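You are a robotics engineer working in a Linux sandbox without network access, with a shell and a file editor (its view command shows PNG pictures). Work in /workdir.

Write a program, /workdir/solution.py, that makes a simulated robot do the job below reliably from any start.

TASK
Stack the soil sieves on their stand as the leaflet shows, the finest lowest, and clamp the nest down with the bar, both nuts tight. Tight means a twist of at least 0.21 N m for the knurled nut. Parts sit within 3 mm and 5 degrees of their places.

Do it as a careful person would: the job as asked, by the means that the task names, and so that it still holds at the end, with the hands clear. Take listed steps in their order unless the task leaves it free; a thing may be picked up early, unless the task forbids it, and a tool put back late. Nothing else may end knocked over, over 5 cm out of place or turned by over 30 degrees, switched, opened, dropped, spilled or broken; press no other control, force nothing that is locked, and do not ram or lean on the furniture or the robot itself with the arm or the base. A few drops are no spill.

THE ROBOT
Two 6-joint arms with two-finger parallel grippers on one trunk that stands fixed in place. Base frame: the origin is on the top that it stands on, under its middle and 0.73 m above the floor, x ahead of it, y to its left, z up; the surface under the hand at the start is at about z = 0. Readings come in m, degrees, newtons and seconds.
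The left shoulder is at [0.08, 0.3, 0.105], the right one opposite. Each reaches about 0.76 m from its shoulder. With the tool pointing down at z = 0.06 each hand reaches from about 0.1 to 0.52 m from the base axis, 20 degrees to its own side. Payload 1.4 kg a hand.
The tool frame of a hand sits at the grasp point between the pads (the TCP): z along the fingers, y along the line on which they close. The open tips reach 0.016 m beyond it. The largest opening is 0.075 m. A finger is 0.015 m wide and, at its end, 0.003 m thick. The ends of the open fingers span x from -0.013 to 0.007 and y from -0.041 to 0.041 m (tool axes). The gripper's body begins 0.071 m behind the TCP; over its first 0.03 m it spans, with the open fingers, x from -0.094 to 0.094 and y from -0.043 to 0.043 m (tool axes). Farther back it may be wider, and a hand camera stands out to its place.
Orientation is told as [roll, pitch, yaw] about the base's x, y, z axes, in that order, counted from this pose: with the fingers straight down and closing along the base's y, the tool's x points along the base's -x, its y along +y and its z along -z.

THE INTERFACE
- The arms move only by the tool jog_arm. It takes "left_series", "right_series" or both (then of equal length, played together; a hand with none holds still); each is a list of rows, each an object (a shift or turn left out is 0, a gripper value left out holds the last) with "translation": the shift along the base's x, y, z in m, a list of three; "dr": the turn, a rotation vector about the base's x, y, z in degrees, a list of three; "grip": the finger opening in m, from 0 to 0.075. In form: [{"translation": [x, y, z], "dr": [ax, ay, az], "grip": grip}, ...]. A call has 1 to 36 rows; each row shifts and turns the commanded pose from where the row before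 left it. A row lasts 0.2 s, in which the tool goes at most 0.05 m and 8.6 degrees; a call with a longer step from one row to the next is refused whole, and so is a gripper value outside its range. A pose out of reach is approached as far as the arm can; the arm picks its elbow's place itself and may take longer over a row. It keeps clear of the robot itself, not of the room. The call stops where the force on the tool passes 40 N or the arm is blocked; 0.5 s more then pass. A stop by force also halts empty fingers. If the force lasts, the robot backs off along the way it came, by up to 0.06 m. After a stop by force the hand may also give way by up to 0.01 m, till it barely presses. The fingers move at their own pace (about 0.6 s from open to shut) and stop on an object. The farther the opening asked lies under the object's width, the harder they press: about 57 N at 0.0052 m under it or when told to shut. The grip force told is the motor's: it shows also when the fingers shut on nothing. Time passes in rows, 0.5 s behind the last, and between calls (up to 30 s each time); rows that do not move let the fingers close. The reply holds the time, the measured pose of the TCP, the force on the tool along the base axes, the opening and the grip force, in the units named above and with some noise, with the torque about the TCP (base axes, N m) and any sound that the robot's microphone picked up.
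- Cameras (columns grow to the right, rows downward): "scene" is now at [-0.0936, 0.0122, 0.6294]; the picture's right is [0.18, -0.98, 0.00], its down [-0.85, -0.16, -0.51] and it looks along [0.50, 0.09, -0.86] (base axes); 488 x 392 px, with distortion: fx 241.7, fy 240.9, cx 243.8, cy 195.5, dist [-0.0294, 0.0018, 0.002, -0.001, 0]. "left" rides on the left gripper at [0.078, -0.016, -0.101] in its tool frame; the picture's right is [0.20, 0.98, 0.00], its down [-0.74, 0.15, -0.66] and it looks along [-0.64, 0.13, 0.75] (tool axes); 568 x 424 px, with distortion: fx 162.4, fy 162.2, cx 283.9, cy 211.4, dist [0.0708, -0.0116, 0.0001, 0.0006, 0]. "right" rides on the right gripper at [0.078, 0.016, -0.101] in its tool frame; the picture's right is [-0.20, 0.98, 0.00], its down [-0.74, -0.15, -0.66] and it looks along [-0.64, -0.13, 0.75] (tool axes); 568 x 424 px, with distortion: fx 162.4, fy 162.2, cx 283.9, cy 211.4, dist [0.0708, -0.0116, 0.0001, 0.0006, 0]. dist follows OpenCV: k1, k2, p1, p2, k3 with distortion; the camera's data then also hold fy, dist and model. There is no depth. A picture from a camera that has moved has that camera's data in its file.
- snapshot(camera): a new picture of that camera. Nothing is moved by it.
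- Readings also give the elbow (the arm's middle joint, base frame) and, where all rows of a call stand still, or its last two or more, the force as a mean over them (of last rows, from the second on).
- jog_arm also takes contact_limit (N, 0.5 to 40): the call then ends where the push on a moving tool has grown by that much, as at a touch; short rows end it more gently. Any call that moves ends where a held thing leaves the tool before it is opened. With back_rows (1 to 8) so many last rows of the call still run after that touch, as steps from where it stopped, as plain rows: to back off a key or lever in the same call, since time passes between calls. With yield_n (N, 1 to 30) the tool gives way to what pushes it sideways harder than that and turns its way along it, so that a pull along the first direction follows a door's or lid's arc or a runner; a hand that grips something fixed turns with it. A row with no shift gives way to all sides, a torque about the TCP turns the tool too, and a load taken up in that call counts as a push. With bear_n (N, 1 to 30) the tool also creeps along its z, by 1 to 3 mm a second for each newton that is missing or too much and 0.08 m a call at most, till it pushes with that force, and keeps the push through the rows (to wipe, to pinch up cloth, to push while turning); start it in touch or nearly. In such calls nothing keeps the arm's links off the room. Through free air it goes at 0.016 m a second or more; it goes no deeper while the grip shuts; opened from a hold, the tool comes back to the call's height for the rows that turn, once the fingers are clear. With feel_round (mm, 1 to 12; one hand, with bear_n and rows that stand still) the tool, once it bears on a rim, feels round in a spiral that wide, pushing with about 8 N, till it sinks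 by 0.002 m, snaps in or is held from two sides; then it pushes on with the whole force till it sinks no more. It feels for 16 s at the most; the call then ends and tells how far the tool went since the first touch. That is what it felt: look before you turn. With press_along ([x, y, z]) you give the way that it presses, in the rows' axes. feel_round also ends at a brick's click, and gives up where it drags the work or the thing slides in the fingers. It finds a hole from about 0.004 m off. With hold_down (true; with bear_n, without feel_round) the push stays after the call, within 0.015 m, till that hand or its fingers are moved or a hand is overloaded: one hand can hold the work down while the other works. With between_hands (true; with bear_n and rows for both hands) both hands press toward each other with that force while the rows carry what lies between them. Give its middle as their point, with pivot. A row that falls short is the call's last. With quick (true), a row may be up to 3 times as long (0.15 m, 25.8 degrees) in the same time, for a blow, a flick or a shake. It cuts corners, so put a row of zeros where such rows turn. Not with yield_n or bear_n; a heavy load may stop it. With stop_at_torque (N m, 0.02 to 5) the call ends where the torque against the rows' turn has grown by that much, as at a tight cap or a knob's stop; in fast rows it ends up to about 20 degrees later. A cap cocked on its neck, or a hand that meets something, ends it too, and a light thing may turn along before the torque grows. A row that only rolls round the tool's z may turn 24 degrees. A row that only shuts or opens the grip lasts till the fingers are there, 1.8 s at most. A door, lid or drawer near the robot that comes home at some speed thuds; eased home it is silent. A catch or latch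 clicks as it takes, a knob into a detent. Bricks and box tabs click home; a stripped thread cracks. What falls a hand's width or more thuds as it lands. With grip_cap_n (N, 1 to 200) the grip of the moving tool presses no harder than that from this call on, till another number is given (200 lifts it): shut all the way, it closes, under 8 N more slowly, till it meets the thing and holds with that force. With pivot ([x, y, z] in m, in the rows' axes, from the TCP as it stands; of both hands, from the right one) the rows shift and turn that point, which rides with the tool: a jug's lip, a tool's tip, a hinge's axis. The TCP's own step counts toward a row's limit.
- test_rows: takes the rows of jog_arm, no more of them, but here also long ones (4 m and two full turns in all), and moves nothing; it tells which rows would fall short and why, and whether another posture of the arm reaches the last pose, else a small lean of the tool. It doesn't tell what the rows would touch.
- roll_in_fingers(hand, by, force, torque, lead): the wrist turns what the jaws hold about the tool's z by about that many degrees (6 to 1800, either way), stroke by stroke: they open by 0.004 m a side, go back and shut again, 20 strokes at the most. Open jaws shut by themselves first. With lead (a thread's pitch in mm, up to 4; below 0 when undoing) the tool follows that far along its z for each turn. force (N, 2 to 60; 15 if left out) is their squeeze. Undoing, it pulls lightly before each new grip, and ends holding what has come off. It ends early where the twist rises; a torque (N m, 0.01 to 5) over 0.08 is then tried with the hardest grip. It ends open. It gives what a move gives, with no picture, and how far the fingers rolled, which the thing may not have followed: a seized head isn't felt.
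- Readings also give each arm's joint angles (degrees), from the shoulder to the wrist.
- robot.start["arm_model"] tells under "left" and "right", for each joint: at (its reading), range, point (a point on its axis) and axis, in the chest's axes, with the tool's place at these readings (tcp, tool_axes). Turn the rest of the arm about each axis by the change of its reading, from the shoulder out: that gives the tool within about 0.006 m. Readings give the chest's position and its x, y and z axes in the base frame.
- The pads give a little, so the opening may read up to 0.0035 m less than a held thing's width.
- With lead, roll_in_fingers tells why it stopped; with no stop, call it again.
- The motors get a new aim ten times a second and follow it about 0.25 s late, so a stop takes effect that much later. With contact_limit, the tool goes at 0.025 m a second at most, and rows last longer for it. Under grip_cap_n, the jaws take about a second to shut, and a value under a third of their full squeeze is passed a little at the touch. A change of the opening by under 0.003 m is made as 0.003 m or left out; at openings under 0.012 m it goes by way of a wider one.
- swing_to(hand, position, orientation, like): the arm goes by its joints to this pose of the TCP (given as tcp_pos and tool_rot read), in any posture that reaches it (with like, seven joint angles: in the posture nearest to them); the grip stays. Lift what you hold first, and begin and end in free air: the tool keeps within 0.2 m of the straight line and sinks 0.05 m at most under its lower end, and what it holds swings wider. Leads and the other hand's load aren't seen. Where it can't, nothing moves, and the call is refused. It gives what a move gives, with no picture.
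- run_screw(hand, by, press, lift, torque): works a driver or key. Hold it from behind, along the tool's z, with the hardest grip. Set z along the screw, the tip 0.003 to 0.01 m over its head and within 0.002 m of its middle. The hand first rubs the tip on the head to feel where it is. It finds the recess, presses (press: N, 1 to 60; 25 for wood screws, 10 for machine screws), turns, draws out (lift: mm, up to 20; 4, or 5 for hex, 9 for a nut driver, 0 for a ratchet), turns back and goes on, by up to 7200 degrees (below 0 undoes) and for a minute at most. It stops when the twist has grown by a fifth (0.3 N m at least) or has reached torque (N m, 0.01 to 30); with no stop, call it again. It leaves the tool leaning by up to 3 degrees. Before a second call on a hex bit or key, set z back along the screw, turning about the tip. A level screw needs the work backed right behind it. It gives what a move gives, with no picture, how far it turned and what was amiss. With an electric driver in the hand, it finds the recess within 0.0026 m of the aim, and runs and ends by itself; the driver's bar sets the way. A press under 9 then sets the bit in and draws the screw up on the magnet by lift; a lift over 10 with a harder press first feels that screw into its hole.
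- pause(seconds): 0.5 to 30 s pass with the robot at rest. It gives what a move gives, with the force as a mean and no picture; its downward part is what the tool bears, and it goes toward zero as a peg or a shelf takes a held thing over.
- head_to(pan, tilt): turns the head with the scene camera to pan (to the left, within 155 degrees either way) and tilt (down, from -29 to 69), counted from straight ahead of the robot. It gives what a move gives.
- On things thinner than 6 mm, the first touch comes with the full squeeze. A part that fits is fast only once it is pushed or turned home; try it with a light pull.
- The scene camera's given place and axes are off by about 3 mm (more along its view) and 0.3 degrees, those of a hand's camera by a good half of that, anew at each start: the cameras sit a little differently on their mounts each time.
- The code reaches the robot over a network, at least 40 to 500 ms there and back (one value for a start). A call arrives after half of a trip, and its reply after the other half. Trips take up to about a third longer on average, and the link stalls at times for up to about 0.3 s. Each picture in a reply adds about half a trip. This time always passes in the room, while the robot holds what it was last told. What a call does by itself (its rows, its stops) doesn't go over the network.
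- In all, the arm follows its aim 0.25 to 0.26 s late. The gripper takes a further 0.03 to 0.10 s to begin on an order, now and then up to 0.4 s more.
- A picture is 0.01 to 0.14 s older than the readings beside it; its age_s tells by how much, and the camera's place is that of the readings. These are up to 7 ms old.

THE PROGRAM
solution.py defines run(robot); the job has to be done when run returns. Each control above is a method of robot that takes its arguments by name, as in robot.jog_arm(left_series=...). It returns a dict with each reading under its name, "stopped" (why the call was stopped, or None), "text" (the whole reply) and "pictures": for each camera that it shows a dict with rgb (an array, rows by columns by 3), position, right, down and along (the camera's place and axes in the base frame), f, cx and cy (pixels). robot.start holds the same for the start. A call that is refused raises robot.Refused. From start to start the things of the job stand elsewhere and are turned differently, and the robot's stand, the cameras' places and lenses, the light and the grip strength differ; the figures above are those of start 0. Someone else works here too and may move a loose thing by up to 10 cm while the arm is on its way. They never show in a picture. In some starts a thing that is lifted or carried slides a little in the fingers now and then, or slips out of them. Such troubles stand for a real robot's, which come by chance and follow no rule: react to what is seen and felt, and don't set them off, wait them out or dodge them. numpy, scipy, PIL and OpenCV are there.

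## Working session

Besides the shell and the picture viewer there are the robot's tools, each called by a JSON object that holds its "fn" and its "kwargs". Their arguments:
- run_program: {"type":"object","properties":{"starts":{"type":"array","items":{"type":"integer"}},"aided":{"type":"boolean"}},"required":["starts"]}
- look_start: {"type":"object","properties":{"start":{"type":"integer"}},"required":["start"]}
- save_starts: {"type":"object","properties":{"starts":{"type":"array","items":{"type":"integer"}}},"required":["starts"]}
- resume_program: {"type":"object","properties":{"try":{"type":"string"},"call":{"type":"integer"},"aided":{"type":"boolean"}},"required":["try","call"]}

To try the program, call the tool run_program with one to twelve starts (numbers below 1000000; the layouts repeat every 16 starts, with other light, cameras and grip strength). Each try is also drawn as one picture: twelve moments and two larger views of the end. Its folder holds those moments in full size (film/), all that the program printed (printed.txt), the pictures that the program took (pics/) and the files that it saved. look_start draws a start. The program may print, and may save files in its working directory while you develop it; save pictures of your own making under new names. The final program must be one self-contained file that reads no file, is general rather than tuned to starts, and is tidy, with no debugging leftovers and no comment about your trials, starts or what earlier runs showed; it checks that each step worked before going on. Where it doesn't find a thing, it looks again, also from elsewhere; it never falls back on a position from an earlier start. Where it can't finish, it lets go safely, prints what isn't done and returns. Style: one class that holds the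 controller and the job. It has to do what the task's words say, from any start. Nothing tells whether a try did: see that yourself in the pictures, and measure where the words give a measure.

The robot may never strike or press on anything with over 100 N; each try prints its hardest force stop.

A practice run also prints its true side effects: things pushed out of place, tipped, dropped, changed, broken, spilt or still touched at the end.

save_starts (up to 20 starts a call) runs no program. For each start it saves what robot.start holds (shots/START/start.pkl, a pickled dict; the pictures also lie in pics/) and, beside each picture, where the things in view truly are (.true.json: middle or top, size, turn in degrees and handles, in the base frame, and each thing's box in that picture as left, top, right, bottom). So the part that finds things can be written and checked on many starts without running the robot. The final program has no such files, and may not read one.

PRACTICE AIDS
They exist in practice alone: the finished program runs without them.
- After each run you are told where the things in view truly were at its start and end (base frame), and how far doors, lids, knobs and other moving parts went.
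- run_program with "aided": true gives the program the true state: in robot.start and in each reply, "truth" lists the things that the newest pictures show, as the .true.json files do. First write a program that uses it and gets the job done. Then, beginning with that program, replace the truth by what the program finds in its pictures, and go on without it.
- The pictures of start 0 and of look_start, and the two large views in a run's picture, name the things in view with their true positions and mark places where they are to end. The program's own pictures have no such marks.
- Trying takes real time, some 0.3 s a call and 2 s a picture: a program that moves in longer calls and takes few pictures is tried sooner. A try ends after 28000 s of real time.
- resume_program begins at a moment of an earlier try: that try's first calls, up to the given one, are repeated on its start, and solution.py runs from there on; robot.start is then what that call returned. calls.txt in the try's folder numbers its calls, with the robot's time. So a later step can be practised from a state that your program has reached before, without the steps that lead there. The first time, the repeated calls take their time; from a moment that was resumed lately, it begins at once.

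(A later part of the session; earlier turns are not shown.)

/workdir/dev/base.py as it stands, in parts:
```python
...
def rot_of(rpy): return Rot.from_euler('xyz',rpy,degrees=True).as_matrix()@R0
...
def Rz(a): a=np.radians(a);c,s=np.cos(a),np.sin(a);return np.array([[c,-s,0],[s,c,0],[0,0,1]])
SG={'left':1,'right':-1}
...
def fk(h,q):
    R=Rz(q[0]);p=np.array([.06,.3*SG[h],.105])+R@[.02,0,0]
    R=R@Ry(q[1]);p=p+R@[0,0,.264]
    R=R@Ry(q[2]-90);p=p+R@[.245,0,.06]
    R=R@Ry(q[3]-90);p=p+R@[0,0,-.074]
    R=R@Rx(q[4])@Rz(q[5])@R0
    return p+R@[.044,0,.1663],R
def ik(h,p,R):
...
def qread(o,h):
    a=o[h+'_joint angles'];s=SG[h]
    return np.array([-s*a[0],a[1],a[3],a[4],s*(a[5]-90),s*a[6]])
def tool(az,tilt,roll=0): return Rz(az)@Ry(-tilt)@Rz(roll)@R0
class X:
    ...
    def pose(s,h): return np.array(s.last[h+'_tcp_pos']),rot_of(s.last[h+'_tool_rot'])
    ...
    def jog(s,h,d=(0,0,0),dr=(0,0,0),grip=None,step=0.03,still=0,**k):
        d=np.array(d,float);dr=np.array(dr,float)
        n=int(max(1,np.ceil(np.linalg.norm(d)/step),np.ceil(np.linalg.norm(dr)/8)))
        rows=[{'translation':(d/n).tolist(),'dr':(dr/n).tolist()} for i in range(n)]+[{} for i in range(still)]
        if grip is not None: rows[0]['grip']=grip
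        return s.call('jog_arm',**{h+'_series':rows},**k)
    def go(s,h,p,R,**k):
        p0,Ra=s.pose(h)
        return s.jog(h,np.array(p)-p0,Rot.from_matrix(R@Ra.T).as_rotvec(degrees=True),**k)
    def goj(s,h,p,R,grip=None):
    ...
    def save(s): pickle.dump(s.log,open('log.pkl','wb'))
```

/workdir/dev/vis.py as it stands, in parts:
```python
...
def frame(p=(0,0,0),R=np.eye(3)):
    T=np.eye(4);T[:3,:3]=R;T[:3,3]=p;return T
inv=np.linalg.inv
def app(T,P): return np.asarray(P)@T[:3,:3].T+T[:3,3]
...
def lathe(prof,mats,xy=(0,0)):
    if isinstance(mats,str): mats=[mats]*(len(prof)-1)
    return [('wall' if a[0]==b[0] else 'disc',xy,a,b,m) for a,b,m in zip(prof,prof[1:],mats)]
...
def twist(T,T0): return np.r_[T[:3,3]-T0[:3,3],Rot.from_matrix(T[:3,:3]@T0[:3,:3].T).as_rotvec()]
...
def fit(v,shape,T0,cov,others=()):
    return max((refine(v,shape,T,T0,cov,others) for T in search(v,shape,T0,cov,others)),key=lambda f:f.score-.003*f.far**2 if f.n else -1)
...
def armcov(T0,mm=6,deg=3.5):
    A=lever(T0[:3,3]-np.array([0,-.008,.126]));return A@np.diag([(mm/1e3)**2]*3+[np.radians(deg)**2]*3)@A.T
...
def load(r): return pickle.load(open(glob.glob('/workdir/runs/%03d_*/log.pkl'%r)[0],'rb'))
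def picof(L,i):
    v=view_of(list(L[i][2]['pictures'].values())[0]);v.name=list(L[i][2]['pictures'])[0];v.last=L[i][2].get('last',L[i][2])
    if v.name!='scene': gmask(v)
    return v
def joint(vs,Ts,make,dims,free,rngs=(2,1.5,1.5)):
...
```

View /workdir/dev/sheet.png

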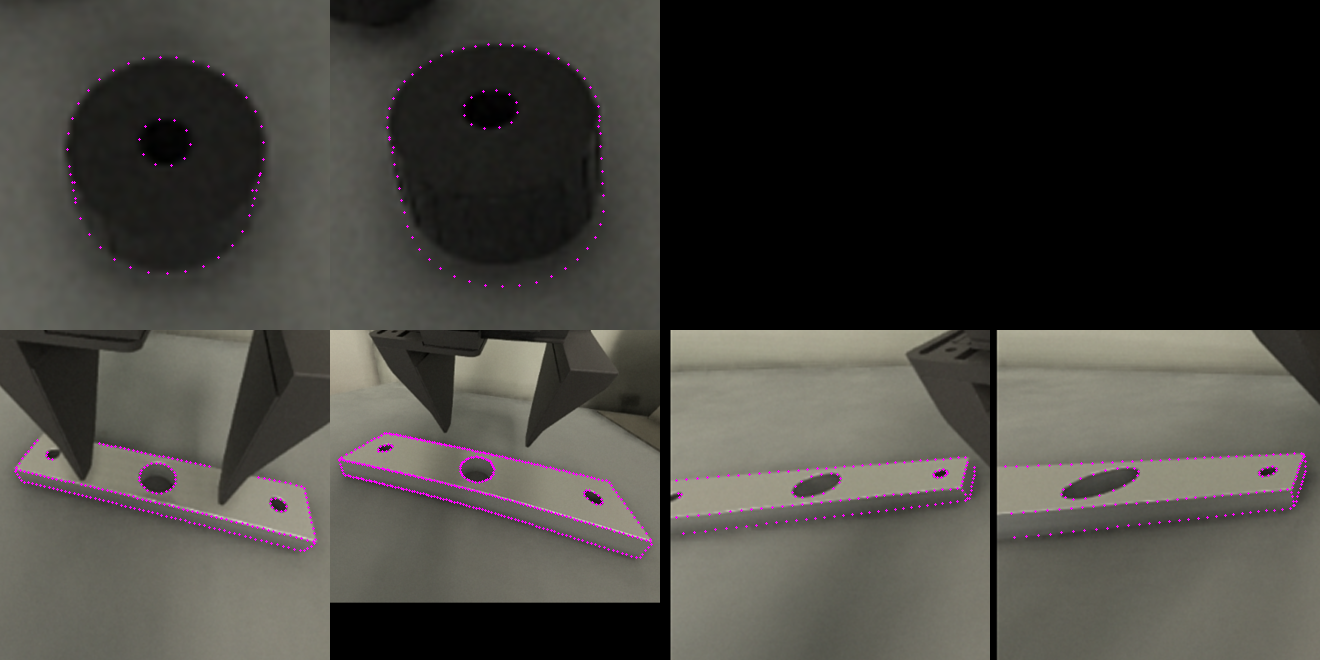

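{"fn": "run_program", "kwargs": {"starts": [2,9,13], "aided": true}}

```text
start 2: the program ran to its end; ended at 156 s after 119 calls; force stops 0; side effects: none; picture: runs/006_start2/film.png
truly, at the start (base frame, m): sieve stand middle [0.28, -0.013, 0.096], turned -176.0 degrees; sieve pan middle [0.416, -0.244, 0.015], turned -87.0 degrees; blue sieve middle [0.287, 0.361, 0.018], turned -77.0 degrees; green sieve middle [0.403, -0.509, 0.018], turned -119.0 degrees; yellow sieve middle [0.396, 0.222, 0.018], turned -90.0 degrees; red sieve middle [0.19, -0.219, 0.018], turned -102.0 degrees; sieve lid middle [0.225, 0.152, 0.017], turned -81.0 degrees; clamp bar middle [0.525, 0.39, 0.008], turned -161.0 degrees; knurled nut middle [0.328, -0.373, 0.01], turned 149.0 degrees; knurled nut middle [0.532, -0.209, 0.01], turned 11.0 degrees; sieve leaflet middle [0.611, 0.068, 0.133], turned -90.0 degrees; soil bag packet middle [0.64, -0.5, 0.025], turned -86.0 degrees
truly, at the end (base frame, m): sieve stand middle [0.28, -0.013, 0.096], turned -176.0 degrees; sieve pan middle [0.416, -0.244, 0.015], turned -87.0 degrees; blue sieve middle [0.287, 0.361, 0.018], turned -77.0 degrees; green sieve middle [0.403, -0.509, 0.018], turned -119.0 degrees; yellow sieve middle [0.396, 0.222, 0.018], turned -90.0 degrees; red sieve middle [0.19, -0.219, 0.018], turned -102.0 degrees; sieve lid middle [0.225, 0.152, 0.017], turned -81.0 degrees; clamp bar middle [0.525, 0.39, 0.008], turned -161.0 degrees; knurled nut middle [0.328, -0.373, 0.01], turned 149.0 degrees; knurled nut middle [0.532, -0.209, 0.01], turned 11.0 degrees
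848 0.2339 0.7697] None
snap 64 right 
goj 65 right err [ 0.4805 -1.2245  0.5533] [-0.3866  0.1332 -0.7471] None
snap 66 right 
goj 67 right err [ 2.286  -0.3298  0.3022] [ 0.3097 -0.1473 -0.001 ] None
snap 68 right 
goj 69 right err [-1.6232 -0.1877 -0.2129] [-0.1285  0.3702  0.8443] None
snap 70 right 
goj 71 right err [-0.9886 -0.1947  1.1947] [ 0.0829 -0.1283 -0.9093] None
snap 72 right 
goj 73 right err [-0.3761  1.8954  3.0944] [ 0.5385 -0.0626  0.8611] None
snap 74 right 
goj 75 right err [ 2.1881 -2.7103 -2.6672] [-0.2873 -0.5799 -0.8074] None
snap 76 right 
goj 77 right err [-0.7498  1.4721 -0.2102] [ 0.0712 -0.2003  0.1237] None
snap 78 right 
goj 79 right err [2.3628 3.1422 0.6005] [-0.0455  0.8144  0.0704] None
snap 80 right 
goj 81 right err [-0.5982 -3.818   0.7154] [-0.3495 -0.3676 -0.1218] None
snap 82 right 
goj 83 right err [-1.6844  0.7762 -1.614 ] [-0.2654 -0.1905  0.7863] None
snap 84 right 
goj 85 right err [-2.6528  0.1677  2.7369] [ 0.573   0.2922 -0.2743] None
snap 86 right 
goj 87 right err [ 3.994   2.6034 -2.1902] [ 0.5228 -0.5695 -0.568 ] None
snap 88 right 
goj 89 right err [-1.3872 -1.8785  0.5962] [ 0.2563 -0.0863  0.7916] None
snap 90 right 
goj 91 right err [ 0.0191 -0.8268 -1.3561] [ 0.0242  0.1089 -0.4528] None
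snap 92 right 
goj 93 right err [1.0165 1.2366 1.6986] [-0.1578 -0.1755  0.1189] None
snap 94 right 
goj 95 right err [-0.232  -0.2239 -0.0575] [ 0.4784 -0.5011  0.1532] None
snap 96 right 
goj 97 right err [-1.3371  0.9263 -0.3932] [ 0.5411  0.0816 -0.0874] None
snap 98 right 
goj 99 right err [ 1.9259 -0.9539  0.6895] [-0.3507  0.1057 -0.4621] None
snap 100 right 
goj 101 right err [ 0.1808  1.41   -0.0752] [0.6006 0.2296 0.4343] None
snap 102 right 
goj 103 right err [-1.7624 -3.8145  0.8749] [-0.3503 -0.6065 -0.4014] None
snap 104 right 
goj 105 right err [ 0.2127  0.8045 -1.4916] [-0.5195  0.2537 -0.0287] None
snap 106 right 
goj 107 right err [-1.3676  0.3882  0.5066] [-0.017  -0.2947  0.8892] None
snap 108 right 
goj 109 right err [0.6993 1.1956 0.1496] [ 0.3725  0.0839 -0.5949] None
snap 110 right 
goj 111 right err [-2.1665  1.1763  0.6524] [-0.2395  0.1732  0.7094] None
snap 112 right 
goj 113 right err [2.2287 0.2106 0.141 ] [ 0.3998 -0.5077 -0.027 ] None
snap 114 right 
goj 115 right err [ 1.3488 -0.6915  1.2777] [-0.3693  0.0639 -0.9403] None
snap 116 right 
goj 117 right err [ 1.9 -2.5 -0.3] [ 0.0004 -0.5     0.1   ] None
goj 118 right err [1.7 2.8 0.2] [-0.1    -0.0003  0.3   ] None
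snap 119 scene

start 9: the program ran to its end; ended at 134 s after 119 calls; force stops 0; side effects: none; picture: runs/006_start9/film.png
truly, at the start (base frame, m): sieve stand middle [0.376, -0.019, 0.096], turned 9.0 degrees; sieve pan middle [0.427, -0.19, 0.015], turned -80.0 degrees; blue sieve middle [0.299, 0.362, 0.018], turned -133.0 degrees; green sieve middle [0.279, -0.448, 0.018], turned -28.0 degrees; yellow sieve middle [0.437, 0.134, 0.018], turned 89.0 degrees; red sieve middle [0.22, -0.229, 0.018], turned 70.0 degrees; sieve lid middle [0.153, 0.022, 0.017], turned 15.0 degrees; clamp bar middle [0.508, 0.307, 0.008], turned 177.0 degrees; knurled nut middle [0.511, -0.329, 0.01], turned 77.0 degrees; knurled nut middle [0.546, -0.258, 0.01], turned 133.0 degrees; soil bag packet middle [0.64, -0.5, 0.025], turned -86.0 degrees; sieve leaflet middle [0.617, -0.004, 0.133], turned -91.0 degrees
truly, at the end (base frame, m): sieve stand middle [0.376, -0.019, 0.096], turned 9.0 degrees; sieve pan middle [0.427, -0.19, 0.015], turned -80.0 degrees; blue sieve middle [0.299, 0.362, 0.018], turned -133.0 degrees; green sieve middle [0.279, -0.448, 0.018], turned -28.0 degrees; yellow sieve middle [0.437, 0.134, 0.018], turned 89.0 degrees; red sieve middle [0.22, -0.229, 0.018], turned 70.0 degrees; sieve lid middle [0.153, 0.022, 0.017], turned 15.0 degrees; clamp bar middle [0.508, 0.307, 0.008], turned 177.0 degrees; knurled nut middle [0.511, -0.329, 0.01], turned 77.0 degrees; knurled nut middle [0.546, -0.258, 0.01], turned 133.0 degrees
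0.6806] [-0.0108  0.0428  0.2923] None
snap 64 right 
goj 65 right err [ 0.1897 -1.6373 -1.1164] [-0.3605 -0.1198 -0.8181] None
snap 66 right 
goj 67 right err [0.4067 1.1663 1.9593] [ 0.2712 -0.4006  0.7845] None
snap 68 right 
goj 69 right err [-1.0948 -1.4134 -1.0251] [-0.3077  0.369  -0.6229] None
snap 70 right 
goj 71 right err [ 2.6189  0.8694 -0.4076] [ 0.1945 -0.7981  0.3451] None
snap 72 right 
goj 73 right err [-2.8569 -0.4014 -0.688 ] [0.2002 0.3025 0.0334] None
snap 74 right 
goj 75 right err [1.3985 0.072  2.8058] [ 0.4132 -0.0749 -0.662 ] None
snap 76 right 
goj 77 right err [ 0.693   1.3283 -1.2882] [-0.3579  0.2255 -0.0748] None
snap 78 right 
goj 79 right err [-0.7197 -2.3455  0.7483] [ 0.1784 -0.1093 -0.1124] None
snap 80 right 
goj 81 right err [-0.3134  0.4496 -1.6756] [-0.3701  0.1451  0.7485] None
snap 82 right 
goj 83 right err [-0.5059  0.4113 -0.1191] [0.0305 0.2627 0.0757] None
snap 84 right 
goj 85 right err [2.1503 0.2969 1.4126] [ 0.4787  0.0669 -0.7304] None
snap 86 right 
goj 87 right err [-1.3338  1.0929 -1.3621] [-0.0173  0.1011  0.6629] None
snap 88 right 
goj 89 right err [ 0.6014 -0.043   0.7346] [ 0.3304 -0.0179  0.2786] None
snap 90 right 
goj 91 right err [-0.0322 -1.2765 -1.141 ] [-0.099  -0.0841 -0.7382] None
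snap 92 right 
goj 93 right err [0.7131 0.3894 1.1004] [ 0.0054 -0.7373  0.423 ] None
snap 94 right 
goj 95 right err [-1.938   0.2166 -1.1171] [0.4035 0.6339 0.0501] None
snap 96 right 
goj 97 right err [ 0.2857 -0.4003 -0.26  ] [ 0.0943 -0.1454 -0.5365] None
snap 98 right 
goj 99 right err [0.9603 0.9903 1.3637] [ 0.44   -0.0131  0.1493] None
snap 100 right 
goj 101 right err [-1.4038  0.5928 -1.1982] [-0.5868  0.2512  0.6126] None
snap 102 right 
goj 103 right err [ 1.134  -1.0288  1.2353] [ 0.6292 -0.5493 -0.1602] None
snap 104 right 
goj 105 right err [0.1115 0.6398 1.0726] [ 0.0034 -0.1799 -0.4876] None
snap 106 right 
goj 107 right err [ 0.3113 -2.0371 -3.4695] [-0.625   0.3498 -0.3603] None
snap 108 right 
goj 109 right err [0.664  3.3402 2.8305] [ 0.5805 -0.9106  0.8671] None
snap 110 right 
goj 111 right err [-2.3778 -1.9354 -2.0029] [-0.5536  0.8857 -0.031 ] None
snap 112 right 
goj 113 right err [1.7962 1.0104 1.2579] [ 0.3046 -0.2827 -0.0605] None
snap 114 right 
goj 115 right err [ 2.3263 -1.6099 -0.6059] [-0.08   -0.6777 -0.7653] None
snap 116 right 
goj 117 right err [-3.3 -0.3 -0.8] [-0.2508  0.5983  0.6292] None
goj 118 right err [ 1.1 -0.7  2.2] [-0.6015 -0.2862 -0.5208] None
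snap 119 scene

start 13: the program ran to its end; ended at 136 s after 119 calls; force stops 0; side effects: none; picture: runs/006_start13/film.png
truly, at the start (base frame, m): sieve stand middle [0.315, 0.048, 0.096], turned 87.0 degrees; sieve pan middle [0.426, -0.147, 0.015], turned 90.0 degrees; blue sieve middle [0.341, 0.431, 0.018], turned 95.0 degrees; green sieve middle [0.273, -0.333, 0.018], turned 13.0 degrees; yellow sieve middle [0.422, 0.228, 0.018], turned -87.0 degrees; red sieve middle [0.272, -0.161, 0.018], turned 112.0 degrees; sieve lid middle [0.249, 0.258, 0.017], turned -125.0 degrees; clamp bar middle [0.533, 0.461, 0.008], turned -176.0 degrees; knurled nut middle [0.386, -0.274, 0.01], turned -84.0 degrees; knurled nut middle [0.405, -0.396, 0.01], turned -21.0 degrees; soil bag packet middle [0.64, -0.4, 0.025], turned -86.0 degrees; sieve leaflet middle [0.621, 0.076, 0.133], turned -91.0 degrees
truly, at the end (base frame, m): sieve stand middle [0.315, 0.048, 0.096], turned 87.0 degrees; sieve pan middle [0.426, -0.147, 0.015], turned 90.0 degrees; blue sieve middle [0.341, 0.431, 0.018], turned 95.0 degrees; green sieve middle [0.273, -0.333, 0.018], turned 13.0 degrees; yellow sieve middle [0.422, 0.228, 0.018], turned -87.0 degrees; red sieve middle [0.272, -0.161, 0.018], turned 112.0 degrees; sieve lid middle [0.249, 0.258, 0.017], turned -125.0 degrees; clamp bar middle [0.533, 0.461, 0.008], turned -176.0 degrees; knurled nut middle [0.386, -0.274, 0.01], turned -84.0 degrees; knurled nut middle [0.405, -0.396, 0.01], turned -21.0 degrees
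3 -0.4467] [-0.0815  0.0778 -0.3051] None
snap 64 right 
goj 65 right err [0.2479 1.1221 0.8022] [ 0.3954  0.0092 -0.138 ] None
snap 66 right 
goj 67 right err [-0.1738 -1.9525  0.6871] [-0.5788  0.3034  0.5041] None
snap 68 right 
goj 69 right err [-0.5626 -0.7932 -0.7053] [ 0.1094  0.2288 -0.7784] None
snap 70 right 
goj 71 right err [2.0094 1.9156 3.3944] [ 0.5398 -0.0497  1.1215] None
snap 72 right 
goj 73 right err [-0.7169  0.7407 -0.4846] [ 0.2475 -0.6098 -0.6038] None
snap 74 right 
goj 75 right err [-1.0401 -0.5681 -2.514 ] [0.013  0.4569 0.4776] None
snap 76 right 
goj 77 right err [-0.6951  2.002   2.9369] [ 1.064  -0.2098 -0.2434] None
snap 78 right 
goj 79 right err [ 2.2668 -1.301  -1.5902] [-0.3151 -0.5067 -0.1366] None
snap 80 right 
goj 81 right err [-1.9431 -0.584  -1.1038] [0.1007 0.0185 0.6281] None
snap 82 right 
goj 83 right err [ 0.3648 -0.66   -0.2561] [ 0.0025 -0.0153 -0.7563] None
snap 84 right 
goj 85 right err [1.4995 0.8165 2.7986] [0.0821 0.0216 0.3438] None
snap 86 right 
goj 87 right err [0.3001 0.1776 0.8425] [ 0.1174 -0.5669  0.2266] None
snap 88 right 
goj 89 right err [-1.0794 -0.0301 -2.5934] [0.295  0.6562 0.0975] None
snap 90 right 
goj 91 right err [-0.2022  0.3221  2.6524] [ 0.4453 -0.0324 -0.1993] None
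snap 92 right 
goj 93 right err [-1.2003 -0.1125 -1.8223] [-0.3614  0.246   0.0328] None
snap 94 right 
goj 95 right err [ 1.6024 -0.0929  2.8582] [ 0.4126 -0.3002 -0.2115] None
snap 96 right 
goj 97 right err [ 0.5893 -0.7931 -2.4536] [-0.4583 -0.1122  0.1891] None
snap 98 right 
goj 99 right err [-1.4193 -0.5052 -0.2208] [0.1203 0.8904 0.1643] None
snap 100 right 
goj 101 right err [-0.6495  0.507  -1.3194] [-0.5188 -0.0226  0.286 ] None
snap 102 right 
goj 103 right err [ 0.1949 -0.2901 -0.1164] [ 0.0773 -0.0919 -0.6003] None
snap 104 right 
goj 105 right err [1.908  2.2448 1.6593] [ 0.44   -0.1679  0.6783] None
snap 106 right 
goj 107 right err [-1.9187 -2.3513 -1.3251] [-0.6151 -0.0116 -0.777 ] None
snap 108 right 
goj 109 right err [2.2577 2.04   0.4924] [ 0.3403 -0.4866  0.4111] None
snap 110 right 
goj 111 right err [-1.4642 -0.4834  1.112 ] [0.275  0.1164 0.1137] None
snap 112 right 
goj 113 right err [ 0.9335 -1.6305  0.5058] [ 0.3556 -0.0362 -0.4424] None
snap 114 right 
goj 115 right err [-0.1347 -0.1432  0.0118] [-0.2715 -0.225  -0.016 ] None
snap 116 right 
goj 117 right err [ 1.3 -0.8 -0.1] [-0.0811 -0.2003  0.3425] None
goj 118 right err [-0.3  0.2  2.8] [-0.3002 -0.096  -0.1739] None
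snap 119 scene
```

```bash
cd /workdir/dev; cat > cal.py <<'E'
from vis import *
from scipy.optimize import least_squares
def make(d):
    sh=[('box',(0,0),(-d['a'],-d['b'],d['f']),(d['a'],d['b'],d['h']),'plate')]
    sh+=lathe([(d['ri'],d['h']),(d['ri'],d['rh']),(d['ro'],d['rh']),(d['ro'],d['h'])],'black')
    for s in (-1,1): sh+=lathe([(d['rr'],d['h']+.008),(d['rr'],d['tb']),(d['rt'],d['tb']),(d['rt'],d['top']),(0,d['top'])],'steel',(s*d['rx'],0))
    return sh
dims=dict(a=.0997,b=.0673,f=.001,h=.0125,ri=.0528,ro=.0572,rh=.0204,rr=.004,rt=.0039,tb=.175,top=.190,rx=.078)
D={};VS=[];TS=[]
for s in (2,9,13):
    L=pickle.load(open(f'../runs/006_start{s}/log.pkl','rb'));st=[t for t in L[0][2]['truth'] if t['name']=='sieve stand'][0]
    W=frame([*st['centre'][:2],0],Rz(st['yaw']));D[s]=dict(W=W,left=[],right=[])
    for i,(n,k,o) in enumerate(L):
        if n=='snapshot' and k['camera']!='scene':
            v=picof(L,i);T0=inv(v.pose)@W;f=fit(v,make(dims),T0,armcov(T0));h=v.name
            if f.score>.55 and f.n>100:
                tl=frame(v.last[h+'_tcp_pos'],rot_of(v.last[h+'_tool_rot']))
                D[s][h].append(Rec(i=i,q=qread(v.last,h),tool=tl,cam=v.pose,T=f.pose,info=f.info,score=f.score,prev=qread(L[i-2][2].get('last',L[i-2][2]),h),F=v.last[h+'_force']))
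                if f.n>300 and i%6<2: VS.append(v);TS.append(f.pose)
            else: print('bad',s,i,round(f.score,2),round(f.n))
pickle.dump(D,open('cal.pkl','wb'))
print(len(VS))
dims['rx']=.078
joint(VS[::2],TS[::2],make,dims,[d for d in dims if d!='rx'])
E
export OMP_NUM_THREADS=1; time python3 cal.py
cat > cal2.py <<'E'
from vis import *
from scipy.optimize import least_squares
D=pickle.load(open('cal.pkl','rb'))
def grav(q):
    a1=np.radians(q[1]);a2=np.radians(q[1]+q[2]-90-14);a3=np.radians(q[1]+q[2]+q[3]-180);b=np.radians(q[4])
    w=-np.sin(a3)*(.3+.7*np.cos(b));return np.array([np.sin(a1)+np.cos(a2)*.7+w*.3,np.cos(a2)+w*.4,w,-np.sin(b)*np.cos(a3)])
for s in D:
  for h in SG:
    R=D[s][h];W=D[s]['W']
    for model in ('off','off+mount','+grav','+back'):
        def pred(x,r):
            q=ik(h,r.tool[:3,3],r.tool[:3,:3]);dq=x[:6].copy()
            if model in('+grav','+back'): dq[1:5]+=x[15:19]*grav(q)
            if model=='+back': dq+=x[19:25]*np.sign(q-r.prev)
            C=frame(*fk(h,q+dq))@inv(r.tool)@r.cam
            if model!='off': C=C@frame(x[6:9]/1e3,Rot.from_rotvec(x[9:12],degrees=True).as_matrix())
            return inv(C)@W@frame([x[12]/1e3,x[13]/1e3,0],Rz(x[14]))
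        def res(x):
            return np.concatenate([np.linalg.cholesky(inv(inv(r.info)+np.diag([.0003**2]*3+[.001**2]*3))).T@twist(r.T,pred(x,r)) for r in R]+[x/np.array([4]*6+[1.5]*3+[.2]*3+[.5,.5,.4]+[2]*4+[.5]*6)])
        o=least_squares(res,np.zeros(25),loss='soft_l1');x=o.x
        tw=[];
        for r in R:
            E=r.T@inv(pred(x,r));p=app(inv(r.cam),r.tool[:3,3]);tw.append(np.r_[(app(E,p)-p)*1e3,Rot.from_matrix(E[:3,:3]).as_rotvec(degrees=True)])
        print(s,h,len(R),model,'rms',(np.median(np.abs(tw),0)*1.48).round(2),x[:6].round(1),x[6:12].round(1) if model!='off' else '',x[15:19].round(1) if model[0]=='+' else '',x[19:].round(2) if model=='+back' else '')
E
python3 cal2.py
```

```text
bad 2 11 0.7 61
bad 2 13 0.71 69
bad 2 15 0.73 78
bad 2 23 0.77 46
bad 2 76 0.74 82
bad 2 78 0.46 28
bad 2 86 0.58 43
bad 2 88 0.75 48
bad 2 94 0.73 48
bad 2 106 0.65 70
bad 2 110 0.37 41
bad 2 112 0.73 55
bad 2 114 0.72 80
bad 9 15 0.41 66
bad 9 45 0.77 92
bad 9 51 0.82 82
bad 9 66 0.76 93
bad 9 70 0.79 95
bad 9 80 0.84 20
bad 9 86 0.8 35
bad 9 106 0.81 22
bad 9 108 0.78 78
bad 9 110 0.72 92
bad 9 112 0.62 23
bad 13 13 0.73 54
bad 13 15 0.76 62
bad 13 17 0.54 60
bad 13 25 0.72 75
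bad 13 33 0.68 99
bad 13 72 0.59 94
bad 13 78 0.25 40
bad 13 80 0.65 82
bad 13 86 0.63 75
bad 13 88 0.65 88
bad 13 92 0.48 50
1
{'a': 99.74, 'b': 66.95, 'f': 1.54, 'h': 13.49, 'ri': 52.91, 'ro': 56.73, 'rh': 21.08, 'rr': 3.76, 'rt': 3.42, 'tb': 170.68, 'top': 189.06} mad 0.13695890441574324
2 left 24 off rms [1.58 1.09 0.82 0.35 0.16 0.15] [-0.7  0.1  1.2  0.1  3.  -1.6]   
2 left 24 off+mount rms [1.03 1.3  0.74 0.35 0.17 0.19] [-0.8  0.   1.3  0.   2.9 -1.1] [-0.9  0.9  1.5  0.2  0.3  0.3]  
2 left 24 +grav rms [1.01 1.26 0.51 0.33 0.18 0.18] [-0.7 -0.4  1.9 -0.1  2.9 -1.2] [-0.9  0.5  1.7  0.2  0.3  0.3] [ 0.3 -0.4  0.4  0.1] 
2 left 24 +back rms [0.61 1.21 0.7  0.4  0.1  0.16] [-0.8  0.2  0.9 -0.   2.9 -1.2] [-1.   0.7  1.9  0.2  0.2  0.3] [0.2 0.  0.3 0.2] [-0.09 -0.06 -0.04 -0.03 -0.08 -0.07]
2 right 19 off rms [1.41 1.17 1.71 0.56 0.34 0.12] [ 0.3  0.2  0.5  0.2 -0.8 -0.9]   
2 right 19 off+mount rms [0.82 0.93 1.06 0.36 0.38 0.1 ] [ 0.1 -0.4  1.8 -0.8 -0.7 -1.1] [ 2.3  3.4 -0.5  0.4 -0.2 -0.3]  
2 right 19 +grav rms [0.87 1.42 1.23 0.31 0.22 0.08] [ 0.2 -0.2  2.6 -0.6 -0.7 -1. ] [ 2.4  1.3  1.4 -0.  -0.1 -0.2] [-0.1 -1.3  1.3  1. ] 
2 right 19 +back rms [0.77 1.32 1.07 0.27 0.15 0.08] [ 0.2  0.1  1.8 -0.4 -0.7 -0.9] [ 2.   0.8  1.  -0.  -0.1 -0.2] [-0.1 -1.   1.2  1. ] [-0.13 -0.03 -0.01 -0.   -0.03  0.05]
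9 left 25 off rms [0.91 1.67 0.78 0.46 0.25 0.24] [ 1.3  0.1  1.3  1.7 -1.4  6.1]   
9 left 25 off+mount rms [1.52 1.23 0.63 0.31 0.24 0.12] [ 1.5  0.   1.6  1.2 -1.5  6. ] [-1.3  1.3 -1.1  0.5  0.1  0.1]  
9 left 25 +grav rms [1.21 1.17 0.55 0.28 0.24 0.14] [ 1.5  0.3  0.9  1.4 -1.5  6.1] [-1.  -0.5  0.6  0.3  0.1  0.1] [-0.1  0.1  1.1  0.6] 
9 left 25 +back rms [0.7  1.22 0.66 0.32 0.18 0.1 ] [ 1.4  0.6  0.7  1.5 -1.4  6.2] [-1.1 -0.4 -0.   0.2  0.1  0.1] [-0.2 -0.1  1.2  0.6] [-0.11 -0.02  0.02  0.   -0.07  0.01]
9 right 20 off rms [1.83 1.21 1.37 0.41 0.23 0.24] [ 1.2  0.  -0.1 -0.8 -1.  -0.5]   
9 right 20 off+mount rms [1.14 0.8  1.15 0.35 0.19 0.16] [ 0.9 -0.2  1.1 -2.  -1.  -0.7] [ 2.   3.5  1.1  0.2 -0.1 -0.2]  
9 right 20 +grav rms [1.29 1.02 2.02 0.44 0.21 0.18] [ 1.2 -1.8 -0.2 -1.2 -1.1 -0.6] [ 1.3  0.5  3.3 -0.1 -0.  -0.1] [1.1 1.  0.3 1. ] 
9 right 20 +back rms [0.72 1.18 1.88 0.3  0.12 0.1 ] [ 1.  -0.8 -1.  -1.1 -1.1 -0.6] [ 1.2  0.5  3.6  0.  -0.  -0. ] [0.9 0.8 0.5 0.9] [-0.1  -0.03 -0.02 -0.03 -0.06 -0.01]
13 left 23 off rms [1.21 2.16 0.92 0.5  0.26 0.16] [-0.4 -0.1  1.3  0.9  2.8 -5.3]   
13 left 23 off+mount rms [0.93 1.99 1.2  0.5  0.24 0.18] [-1.  -0.2  1.7  0.5  2.8 -4.9] [0.5 2.  1.8 0.3 0.3 0.2]  
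13 left 23 +grav rms [0.8  2.08 1.52 0.45 0.22 0.19] [-1.  -0.7  2.1  0.4  2.8 -4.9] [0.5 1.5 2.2 0.3 0.3 0.2] [ 0.3 -0.2  0.4  0.1] 
13 left 23 +back rms [0.88 2.13 1.33 0.48 0.18 0.17] [-1.  -0.1  1.2  0.4  2.8 -4.9] [0.2 1.8 2.1 0.2 0.3 0.2] [0.1 0.2 0.3 0.2] [-0.12 -0.04 -0.04 -0.01 -0.1  -0.05]
13 right 22 off rms [1.48 1.46 1.52 0.51 0.29 0.13] [ 1.2  0.9 -0.3  0.3 -3.   1.9]   
13 right 22 off+mount rms [0.9  1.8  1.91 0.5  0.28 0.13] [ 1.2  0.8  0.7 -0.6 -3.1  1.6] [ 0.7  3.3  0.2  0.  -0.1 -0.2]  
13 right 22 +grav rms [0.72 1.7  1.31 0.48 0.29 0.09] [ 1.2 -0.   1.3 -0.7 -3.   1.5] [ 1.   1.8  2.  -0.2 -0.1 -0.2] [ 0.3 -0.4  0.9  0.7] 
13 right 22 +back rms [0.62 1.45 1.39 0.45 0.19 0.1 ] [ 1.3  0.4  0.7 -0.5 -3.1  1.6] [ 0.6  1.8  1.3 -0.1 -0.1 -0.1] [ 0.3 -0.2  0.6  0.4] [-0.12  0.02  0.01 -0.02 -0.09  0.  ]
real	0m16.951s
user	0m16.913s
sys	0m1.036s
```

```bash
cd /workdir; cat dev/base.py > solution.py; cat >> solution.py <<'E'
import sys
def run(robot):
    sys.stdout=open('out.txt','w')
    x=X(robot);h='left'
    def sh(tag):
        o=x.last;p,R=x.pose(h);print(tag,(p*1000).round(1),ik(h,p,R).round(2),'F',o.get(h+'_mean force',o[h+'_force']),o[h+'_torque'],o['stopped'],[v for k,v in o.items() if 'hand ' in k or 'bear' in k or 'bore' in k])
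    x.goj(h,np.array([.3,.2,.12]),tool(-30,30,0),0)
    x.goj(h,np.array([.3,.0,.12]),tool(-45,30,0),0)
    x.goj(h,np.array([.25,.0,.03]),tool(-45,30,0),0);sh('start')
    for i in range(14): x.jog(h,(0,0,-.002),still=2);sh('down2')
    for i in range(2): x.jog(h,still=2);sh('zero')
    for i in range(6): x.jog(h,(0,0,.003),still=2);sh('up3')
    x.jog(h,(0,0,.02),still=2);sh('up20')
    x.jog(h,(0,0,-.04),contact_limit=3,step=.002);sh('contact');print(x.last['text'][:0],[k for k in x.last if 'left' not in k and 'right' not in k])
    x.jog(h,still=2);sh('zero')
    x.jog(h,(0,0,.01),still=2);sh('up10')
    x.jog(h,still=10,bear_n=4,press_along=[0,0,-1]);sh('bear');print(x.last['text'])
    x.jog(h,still=2);sh('zero')
    x.jog(h,(0,0,.05),still=2);sh('up50')
    rng=np.random.default_rng(0)
    for k in range(6):
        g=np.array([.25,0,.08])+rng.normal(size=3)*.004
        for i in range(5):
            x.go(h,g,tool(-45,30,0),still=1);p,R=x.pose(h);print('servo',k,i,((p-g)*1000).round(1),Rot.from_matrix(R@tool(-45,30,0).T).as_rotvec(degrees=True).round(1))
    x.save();sys.stdout.flush()
E
```

```text
(no output)
```

{"fn": "run_program", "kwargs": {"starts": [6]}}

```text
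start 6: the program ran to its end; ended at 75 s after 62 calls; force stops 0; side effects: none; picture: runs/007_start6/film.png
truly, at the start (base frame, m): sieve stand middle [0.39, -0.018, 0.096], turned 90.0 degrees; sieve pan middle [0.437, -0.53, 0.015], turned -44.0 degrees; blue sieve middle [0.219, 0.348, 0.018], turned -92.0 degrees; green sieve middle [0.228, -0.372, 0.018], turned 120.0 degrees; yellow sieve middle [0.391, 0.159, 0.018], turned -87.0 degrees; red sieve middle [0.273, -0.199, 0.018], turned -73.0 degrees; sieve lid middle [0.251, 0.214, 0.017], turned -168.0 degrees; clamp bar middle [0.47, 0.364, 0.008], turned 87.0 degrees; knurled nut middle [0.499, -0.35, 0.01], turned -76.0 degrees; knurled nut middle [0.434, -0.36, 0.01], turned 94.0 degrees; sieve leaflet middle [0.624, -0.056, 0.133], turned -90.0 degrees; soil bag packet middle [0.64, -0.5, 0.025], turned -86.0 degrees
truly, at the end (base frame, m): sieve stand middle [0.39, -0.018, 0.096], turned 90.0 degrees; sieve pan middle [0.437, -0.53, 0.015], turned -44.0 degrees; blue sieve middle [0.219, 0.348, 0.018], turned -92.0 degrees; green sieve middle [0.228, -0.372, 0.018], turned 120.0 degrees; yellow sieve middle [0.391, 0.159, 0.018], turned -87.0 degrees; red sieve middle [0.273, -0.199, 0.018], turned -73.0 degrees; sieve lid middle [0.251, 0.214, 0.017], turned -168.0 degrees; clamp bar middle [0.47, 0.364, 0.008], turned 87.0 degrees; knurled nut middle [0.499, -0.35, 0.01], turned -76.0 degrees; knurled nut middle [0.434, -0.36, 0.01], turned 94.0 degrees; sieve leaflet middle [0.624, -0.056, 0.133], turned -90.0 degrees; soil bag packet middle [0.64, -0.5, 0.025], turned -86.0 degrees
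```

```bash
cd /workdir; grep -v -E '^(right_|chest|head|left_)' runs/007_start6/out.txt
```

```text
goj 1 left err [-1.3  0.5 -0.3] [0.0486 0.4333 0.2006] None
goj 2 left err [-3.   0.7 -0.5] [ 0.3038 -0.3086 -0.65  ] None
goj 3 left err [ 2.9 -1.   2.1] [-0.2543  0.1129 -0.1502] None
start [252.9  -1.   32.1] [-58.96   5.98 122.4   22.2    6.66  12.13] F [0.6, -2.2, 1.4] [0.04, 0.04, -0.03] None []
down2 [252.9  -0.8  29.8] [-58.94   6.16 122.77  21.64   6.65  12.12] F [0.48, -0.5, 1.47] [0.01, 0.02, -0.03] None []
down2 [253.   -1.5  28.1] [-59.01   6.4  122.96  21.12   6.7   12.16] F [0.12, 0.38, 1.81] [0.01, 0.03, -0.01] None []
down2 [252.9  -1.1  25.8] [-59.     6.55 123.37  20.57   6.75  12.24] F [-0.38, -0.14, 1.98] [0.07, 0.03, -0.03] None []
down2 [253.3  -0.6  23.3] [-58.89   6.76 123.77  19.95   6.69  12.14] F [0.15, 0.4, 2.21] [0.03, 0.03, -0.02] None []
down2 [253.6  -0.5  21.2] [-58.85   7.   124.03  19.46   6.72  12.19] F [-0.58, 0.14, 1.81] [0.02, 0.05, -0.04] None []
down2 [252.5  -1.3  19.9] [-59.08   7.16 124.17  19.16   6.79  12.31] F [-0.12, 0.29, 1.66] [0.02, 0.05, -0.03] None []
down2 [253.2  -0.9  17.9] [-58.93   7.38 124.44  18.66   6.71  12.18] F [-1.26, 2.18, 3.05] [-0.07, -0.06, -0.05] None []
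down2 [253.   -0.5  17.5] [-58.94   7.34 124.59  18.57   6.77  12.28] F [-2.59, 2.92, 9.68] [0.0, 0.06, -0.02] None []
down2 [253.2  -0.1  17.3] [-58.83   7.23 124.81  18.33   6.64  12.17] F [-2.4, 1.89, 13.93] [0.09, 0.05, 0.02] None []
down2 [252.9  -0.3  16.5] [-58.95   7.34 124.88  18.18   6.79  12.27] F [-3.78, 5.57, 21.23] [0.1, 0.13, 0.01] None []
down2 [252.8   0.1  15.3] [-58.92   7.46 125.02  18.01   6.75  12.26] F [-4.84, 7.37, 24.38] [0.1, 0.1, 0.0] None []
down2 [252.2   0.5  14.1] [-58.97   7.46 125.33  17.71   6.78  12.3 ] F [-5.36, 6.88, 24.9] [0.1, 0.13, -0.01] None []
down2 [252.3   1.   12.4] [-58.92   7.72 125.4   17.59   6.76  12.2 ] F [-6.86, 9.43, 31.45] [0.02, 0.11, 0.03] None []
down2 [251.9   1.2  11.9] [-59.04   7.59 125.75  17.2    6.96  12.28] F [-7.49, 10.84, 35.94] [0.09, 0.18, -0.03] None []
zero [251.9   1.2  11.9] [-59.04   7.59 125.75  17.2    6.96  12.28] F [-7.52, 10.64, 35.3] [0.08, 0.13, 0.0] None []
zero [252.    1.2  11.9] [-59.03   7.6  125.73  17.2    6.95  12.27] F [-7.46, 10.43, 35.51] [0.08, 0.13, -0.02] None []
up3 [252.    0.9  12.6] [-59.11   7.52 125.68  17.26   7.06  12.24] F [-6.44, 9.37, 26.81] [0.01, 0.08, -0.02] None []
up3 [252.7   0.2  15.2] [-59.04   7.34 125.24  17.75   7.    12.25] F [-6.34, 8.85, 21.79] [-0.04, 0.05, -0.01] None []
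up3 [252.2  -0.6  16.7] [-59.19   7.2  125.06  17.99   7.05  12.29] F [-5.18, 8.01, 18.15] [-0.02, 0.03, -0.01] None []
up3 [252.9  -0.6  17.5] [-59.08   7.18 124.88  18.18   7.    12.19] F [-3.35, 5.2, 9.05] [-0.02, 0.01, -0.04] None []
up3 [253.4  -0.6  18.2] [-59.     7.23 124.61  18.51   6.99  12.22] F [-2.89, 3.93, 1.1] [-0.03, -0.08, -0.02] None []
up3 [253.9  -1.5  19.8] [-59.02   7.2  124.26  18.78   7.02  12.23] F [-0.96, 1.01, -1.41] [-0.03, 0.01, -0.01] None []
up20 [254.8  -1.4  39.8] [-58.86   5.38 121.25  23.69   6.91  12.1 ] F [-0.37, -0.2, -2.59] [-0.03, -0.03, 0.01] None []
contact [253.9  -1.2  18.4] [-58.98   7.36 124.4   18.57   6.97  12.21] F [-0.3, -0.2, 2.8] [0.0, -0.01, 0.0] stopped in row 14 (left hand): the force on the tool changed by as much as was asked; the commanded pose now lies on the row's line, as far along as the tool got []
 ['stopped', 'text', 'time_s', 'chest position', 'chest axes', 'head pan, tilt', 'pictures']
zero [253.9  -1.2  18.4] [-58.98   7.36 124.4   18.57   6.97  12.21] F [-0.32, 0.04, 1.35] [0.04, 0.0, -0.01] None []
up10 [254.2  -1.   27.5] [-58.93   6.34 123.28  20.61   6.97  12.15] F [0.36, -0.08, -2.51] [-0.04, -0.06, -0.03] None []
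bear [253.1  -0.4  18. ] [-59.07   7.26 124.57  18.63   7.09  12.3 ] F [-0.68, 1.09, 4.54] [0.06, 0.04, -0.01] None []
time_s: 42.1
left joints allow a turn about the tool's z of: [130.0, -110.0]
zero [253.1  -0.4  18. ] [-59.07   7.26 124.57  18.63   7.09  12.3 ] F [-1.39, 1.88, 6.64] [0.06, 0.03, -0.02] None []
up50 [253.2  -0.   63.5] [-58.96   3.11 117.98  29.24   6.92  12.1 ] F [0.41, -0.24, -1.52] [-0.03, -0.02, -0.01] None []
servo 0 0 [ 1.7 -0.9  0.9] [0.2 0.3 0.2]
servo 0 1 [-1.3  0.1  0.1] [-0.1 -0.  -0.1]
servo 0 2 [-0.  -0.5  1.2] [-0.3 -0.   0.2]
servo 0 3 [-0.1 -0.4  0.1] [-0.1  0.1  0.1]
servo 0 4 [-0.1 -0.3  0. ] [-0.1  0.1  0.1]
servo 1 0 [-1.2  1.3 -1. ] [ 0.5 -0.  -0.2]
servo 1 1 [ 0.2  1.4 -0.7] [ 0.3  0.2 -0.1]
servo 1 2 [ 0.1  0.2 -0.2] [ 0.1 -0.1 -0.1]
servo 1 3 [-0.1 -0.6  0.6] [-0.  -0.1 -0.2]
servo 1 4 [ 0.8  0.3 -0.1] [-0.1 -0.1  0.2]
servo 2 0 [-0.5  0.  -0.6] [-0.1 -0.   0.6]
servo 2 1 [ 0.9 -0.6  1.3] [-0.2 -0.1 -0.1]
servo 2 2 [-0.  -0.3  0.5] [-0.1 -0.1 -0.1]
servo 2 3 [-0.   0.4 -0.5] [ 0.1  0.1 -0.1]
servo 2 4 [-0.3 -1.1  0.8] [-0.1 -0.1 -0.2]
servo 3 0 [ 0.1 -0.2 -1.1] [-0.1 -0.  -0.5]
servo 3 1 [ 0.1 -0.8  1.1] [ 0.1 -0.1  0.2]
servo 3 2 [-0.5  1.6 -0.7] [0.3 0.2 0.2]
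servo 3 3 [-0.4  0.6  0.3] [0.  0.3 0. ]
servo 3 4 [-0.   0.2 -0.4] [ 0.3  0.  -0. ]
servo 4 0 [ 0.4 -0.9  0.2] [-0.  -0.  -0.2]
servo 4 1 [ 0.   0.5 -0.7] [-0.  -0.  -0.2]
servo 4 2 [-0.6  0.6  0.1] [-0.2 -0.3  0.1]
servo 4 3 [ 0.3 -1.3  1.4] [-0.2 -0.3  0.1]
servo 4 4 [-0.5 -0.3  0.1] [-0.1  0.1  0.1]
servo 5 0 [ 1.1 -0.1 -0.4] [-0.5  0.   0.4]
servo 5 1 [-0.7 -0.4  0.1] [ 0.1  0.  -0.1]
servo 5 2 [ 0.3 -0.  -0.5] [ 0.3  0.  -0. ]
servo 5 3 [ 0.7  0.2 -0. ] [0.2 0.1 0.1]
servo 5 4 [ 0.   0.2 -0.4] [ 0.2  0.1 -0.2]
```

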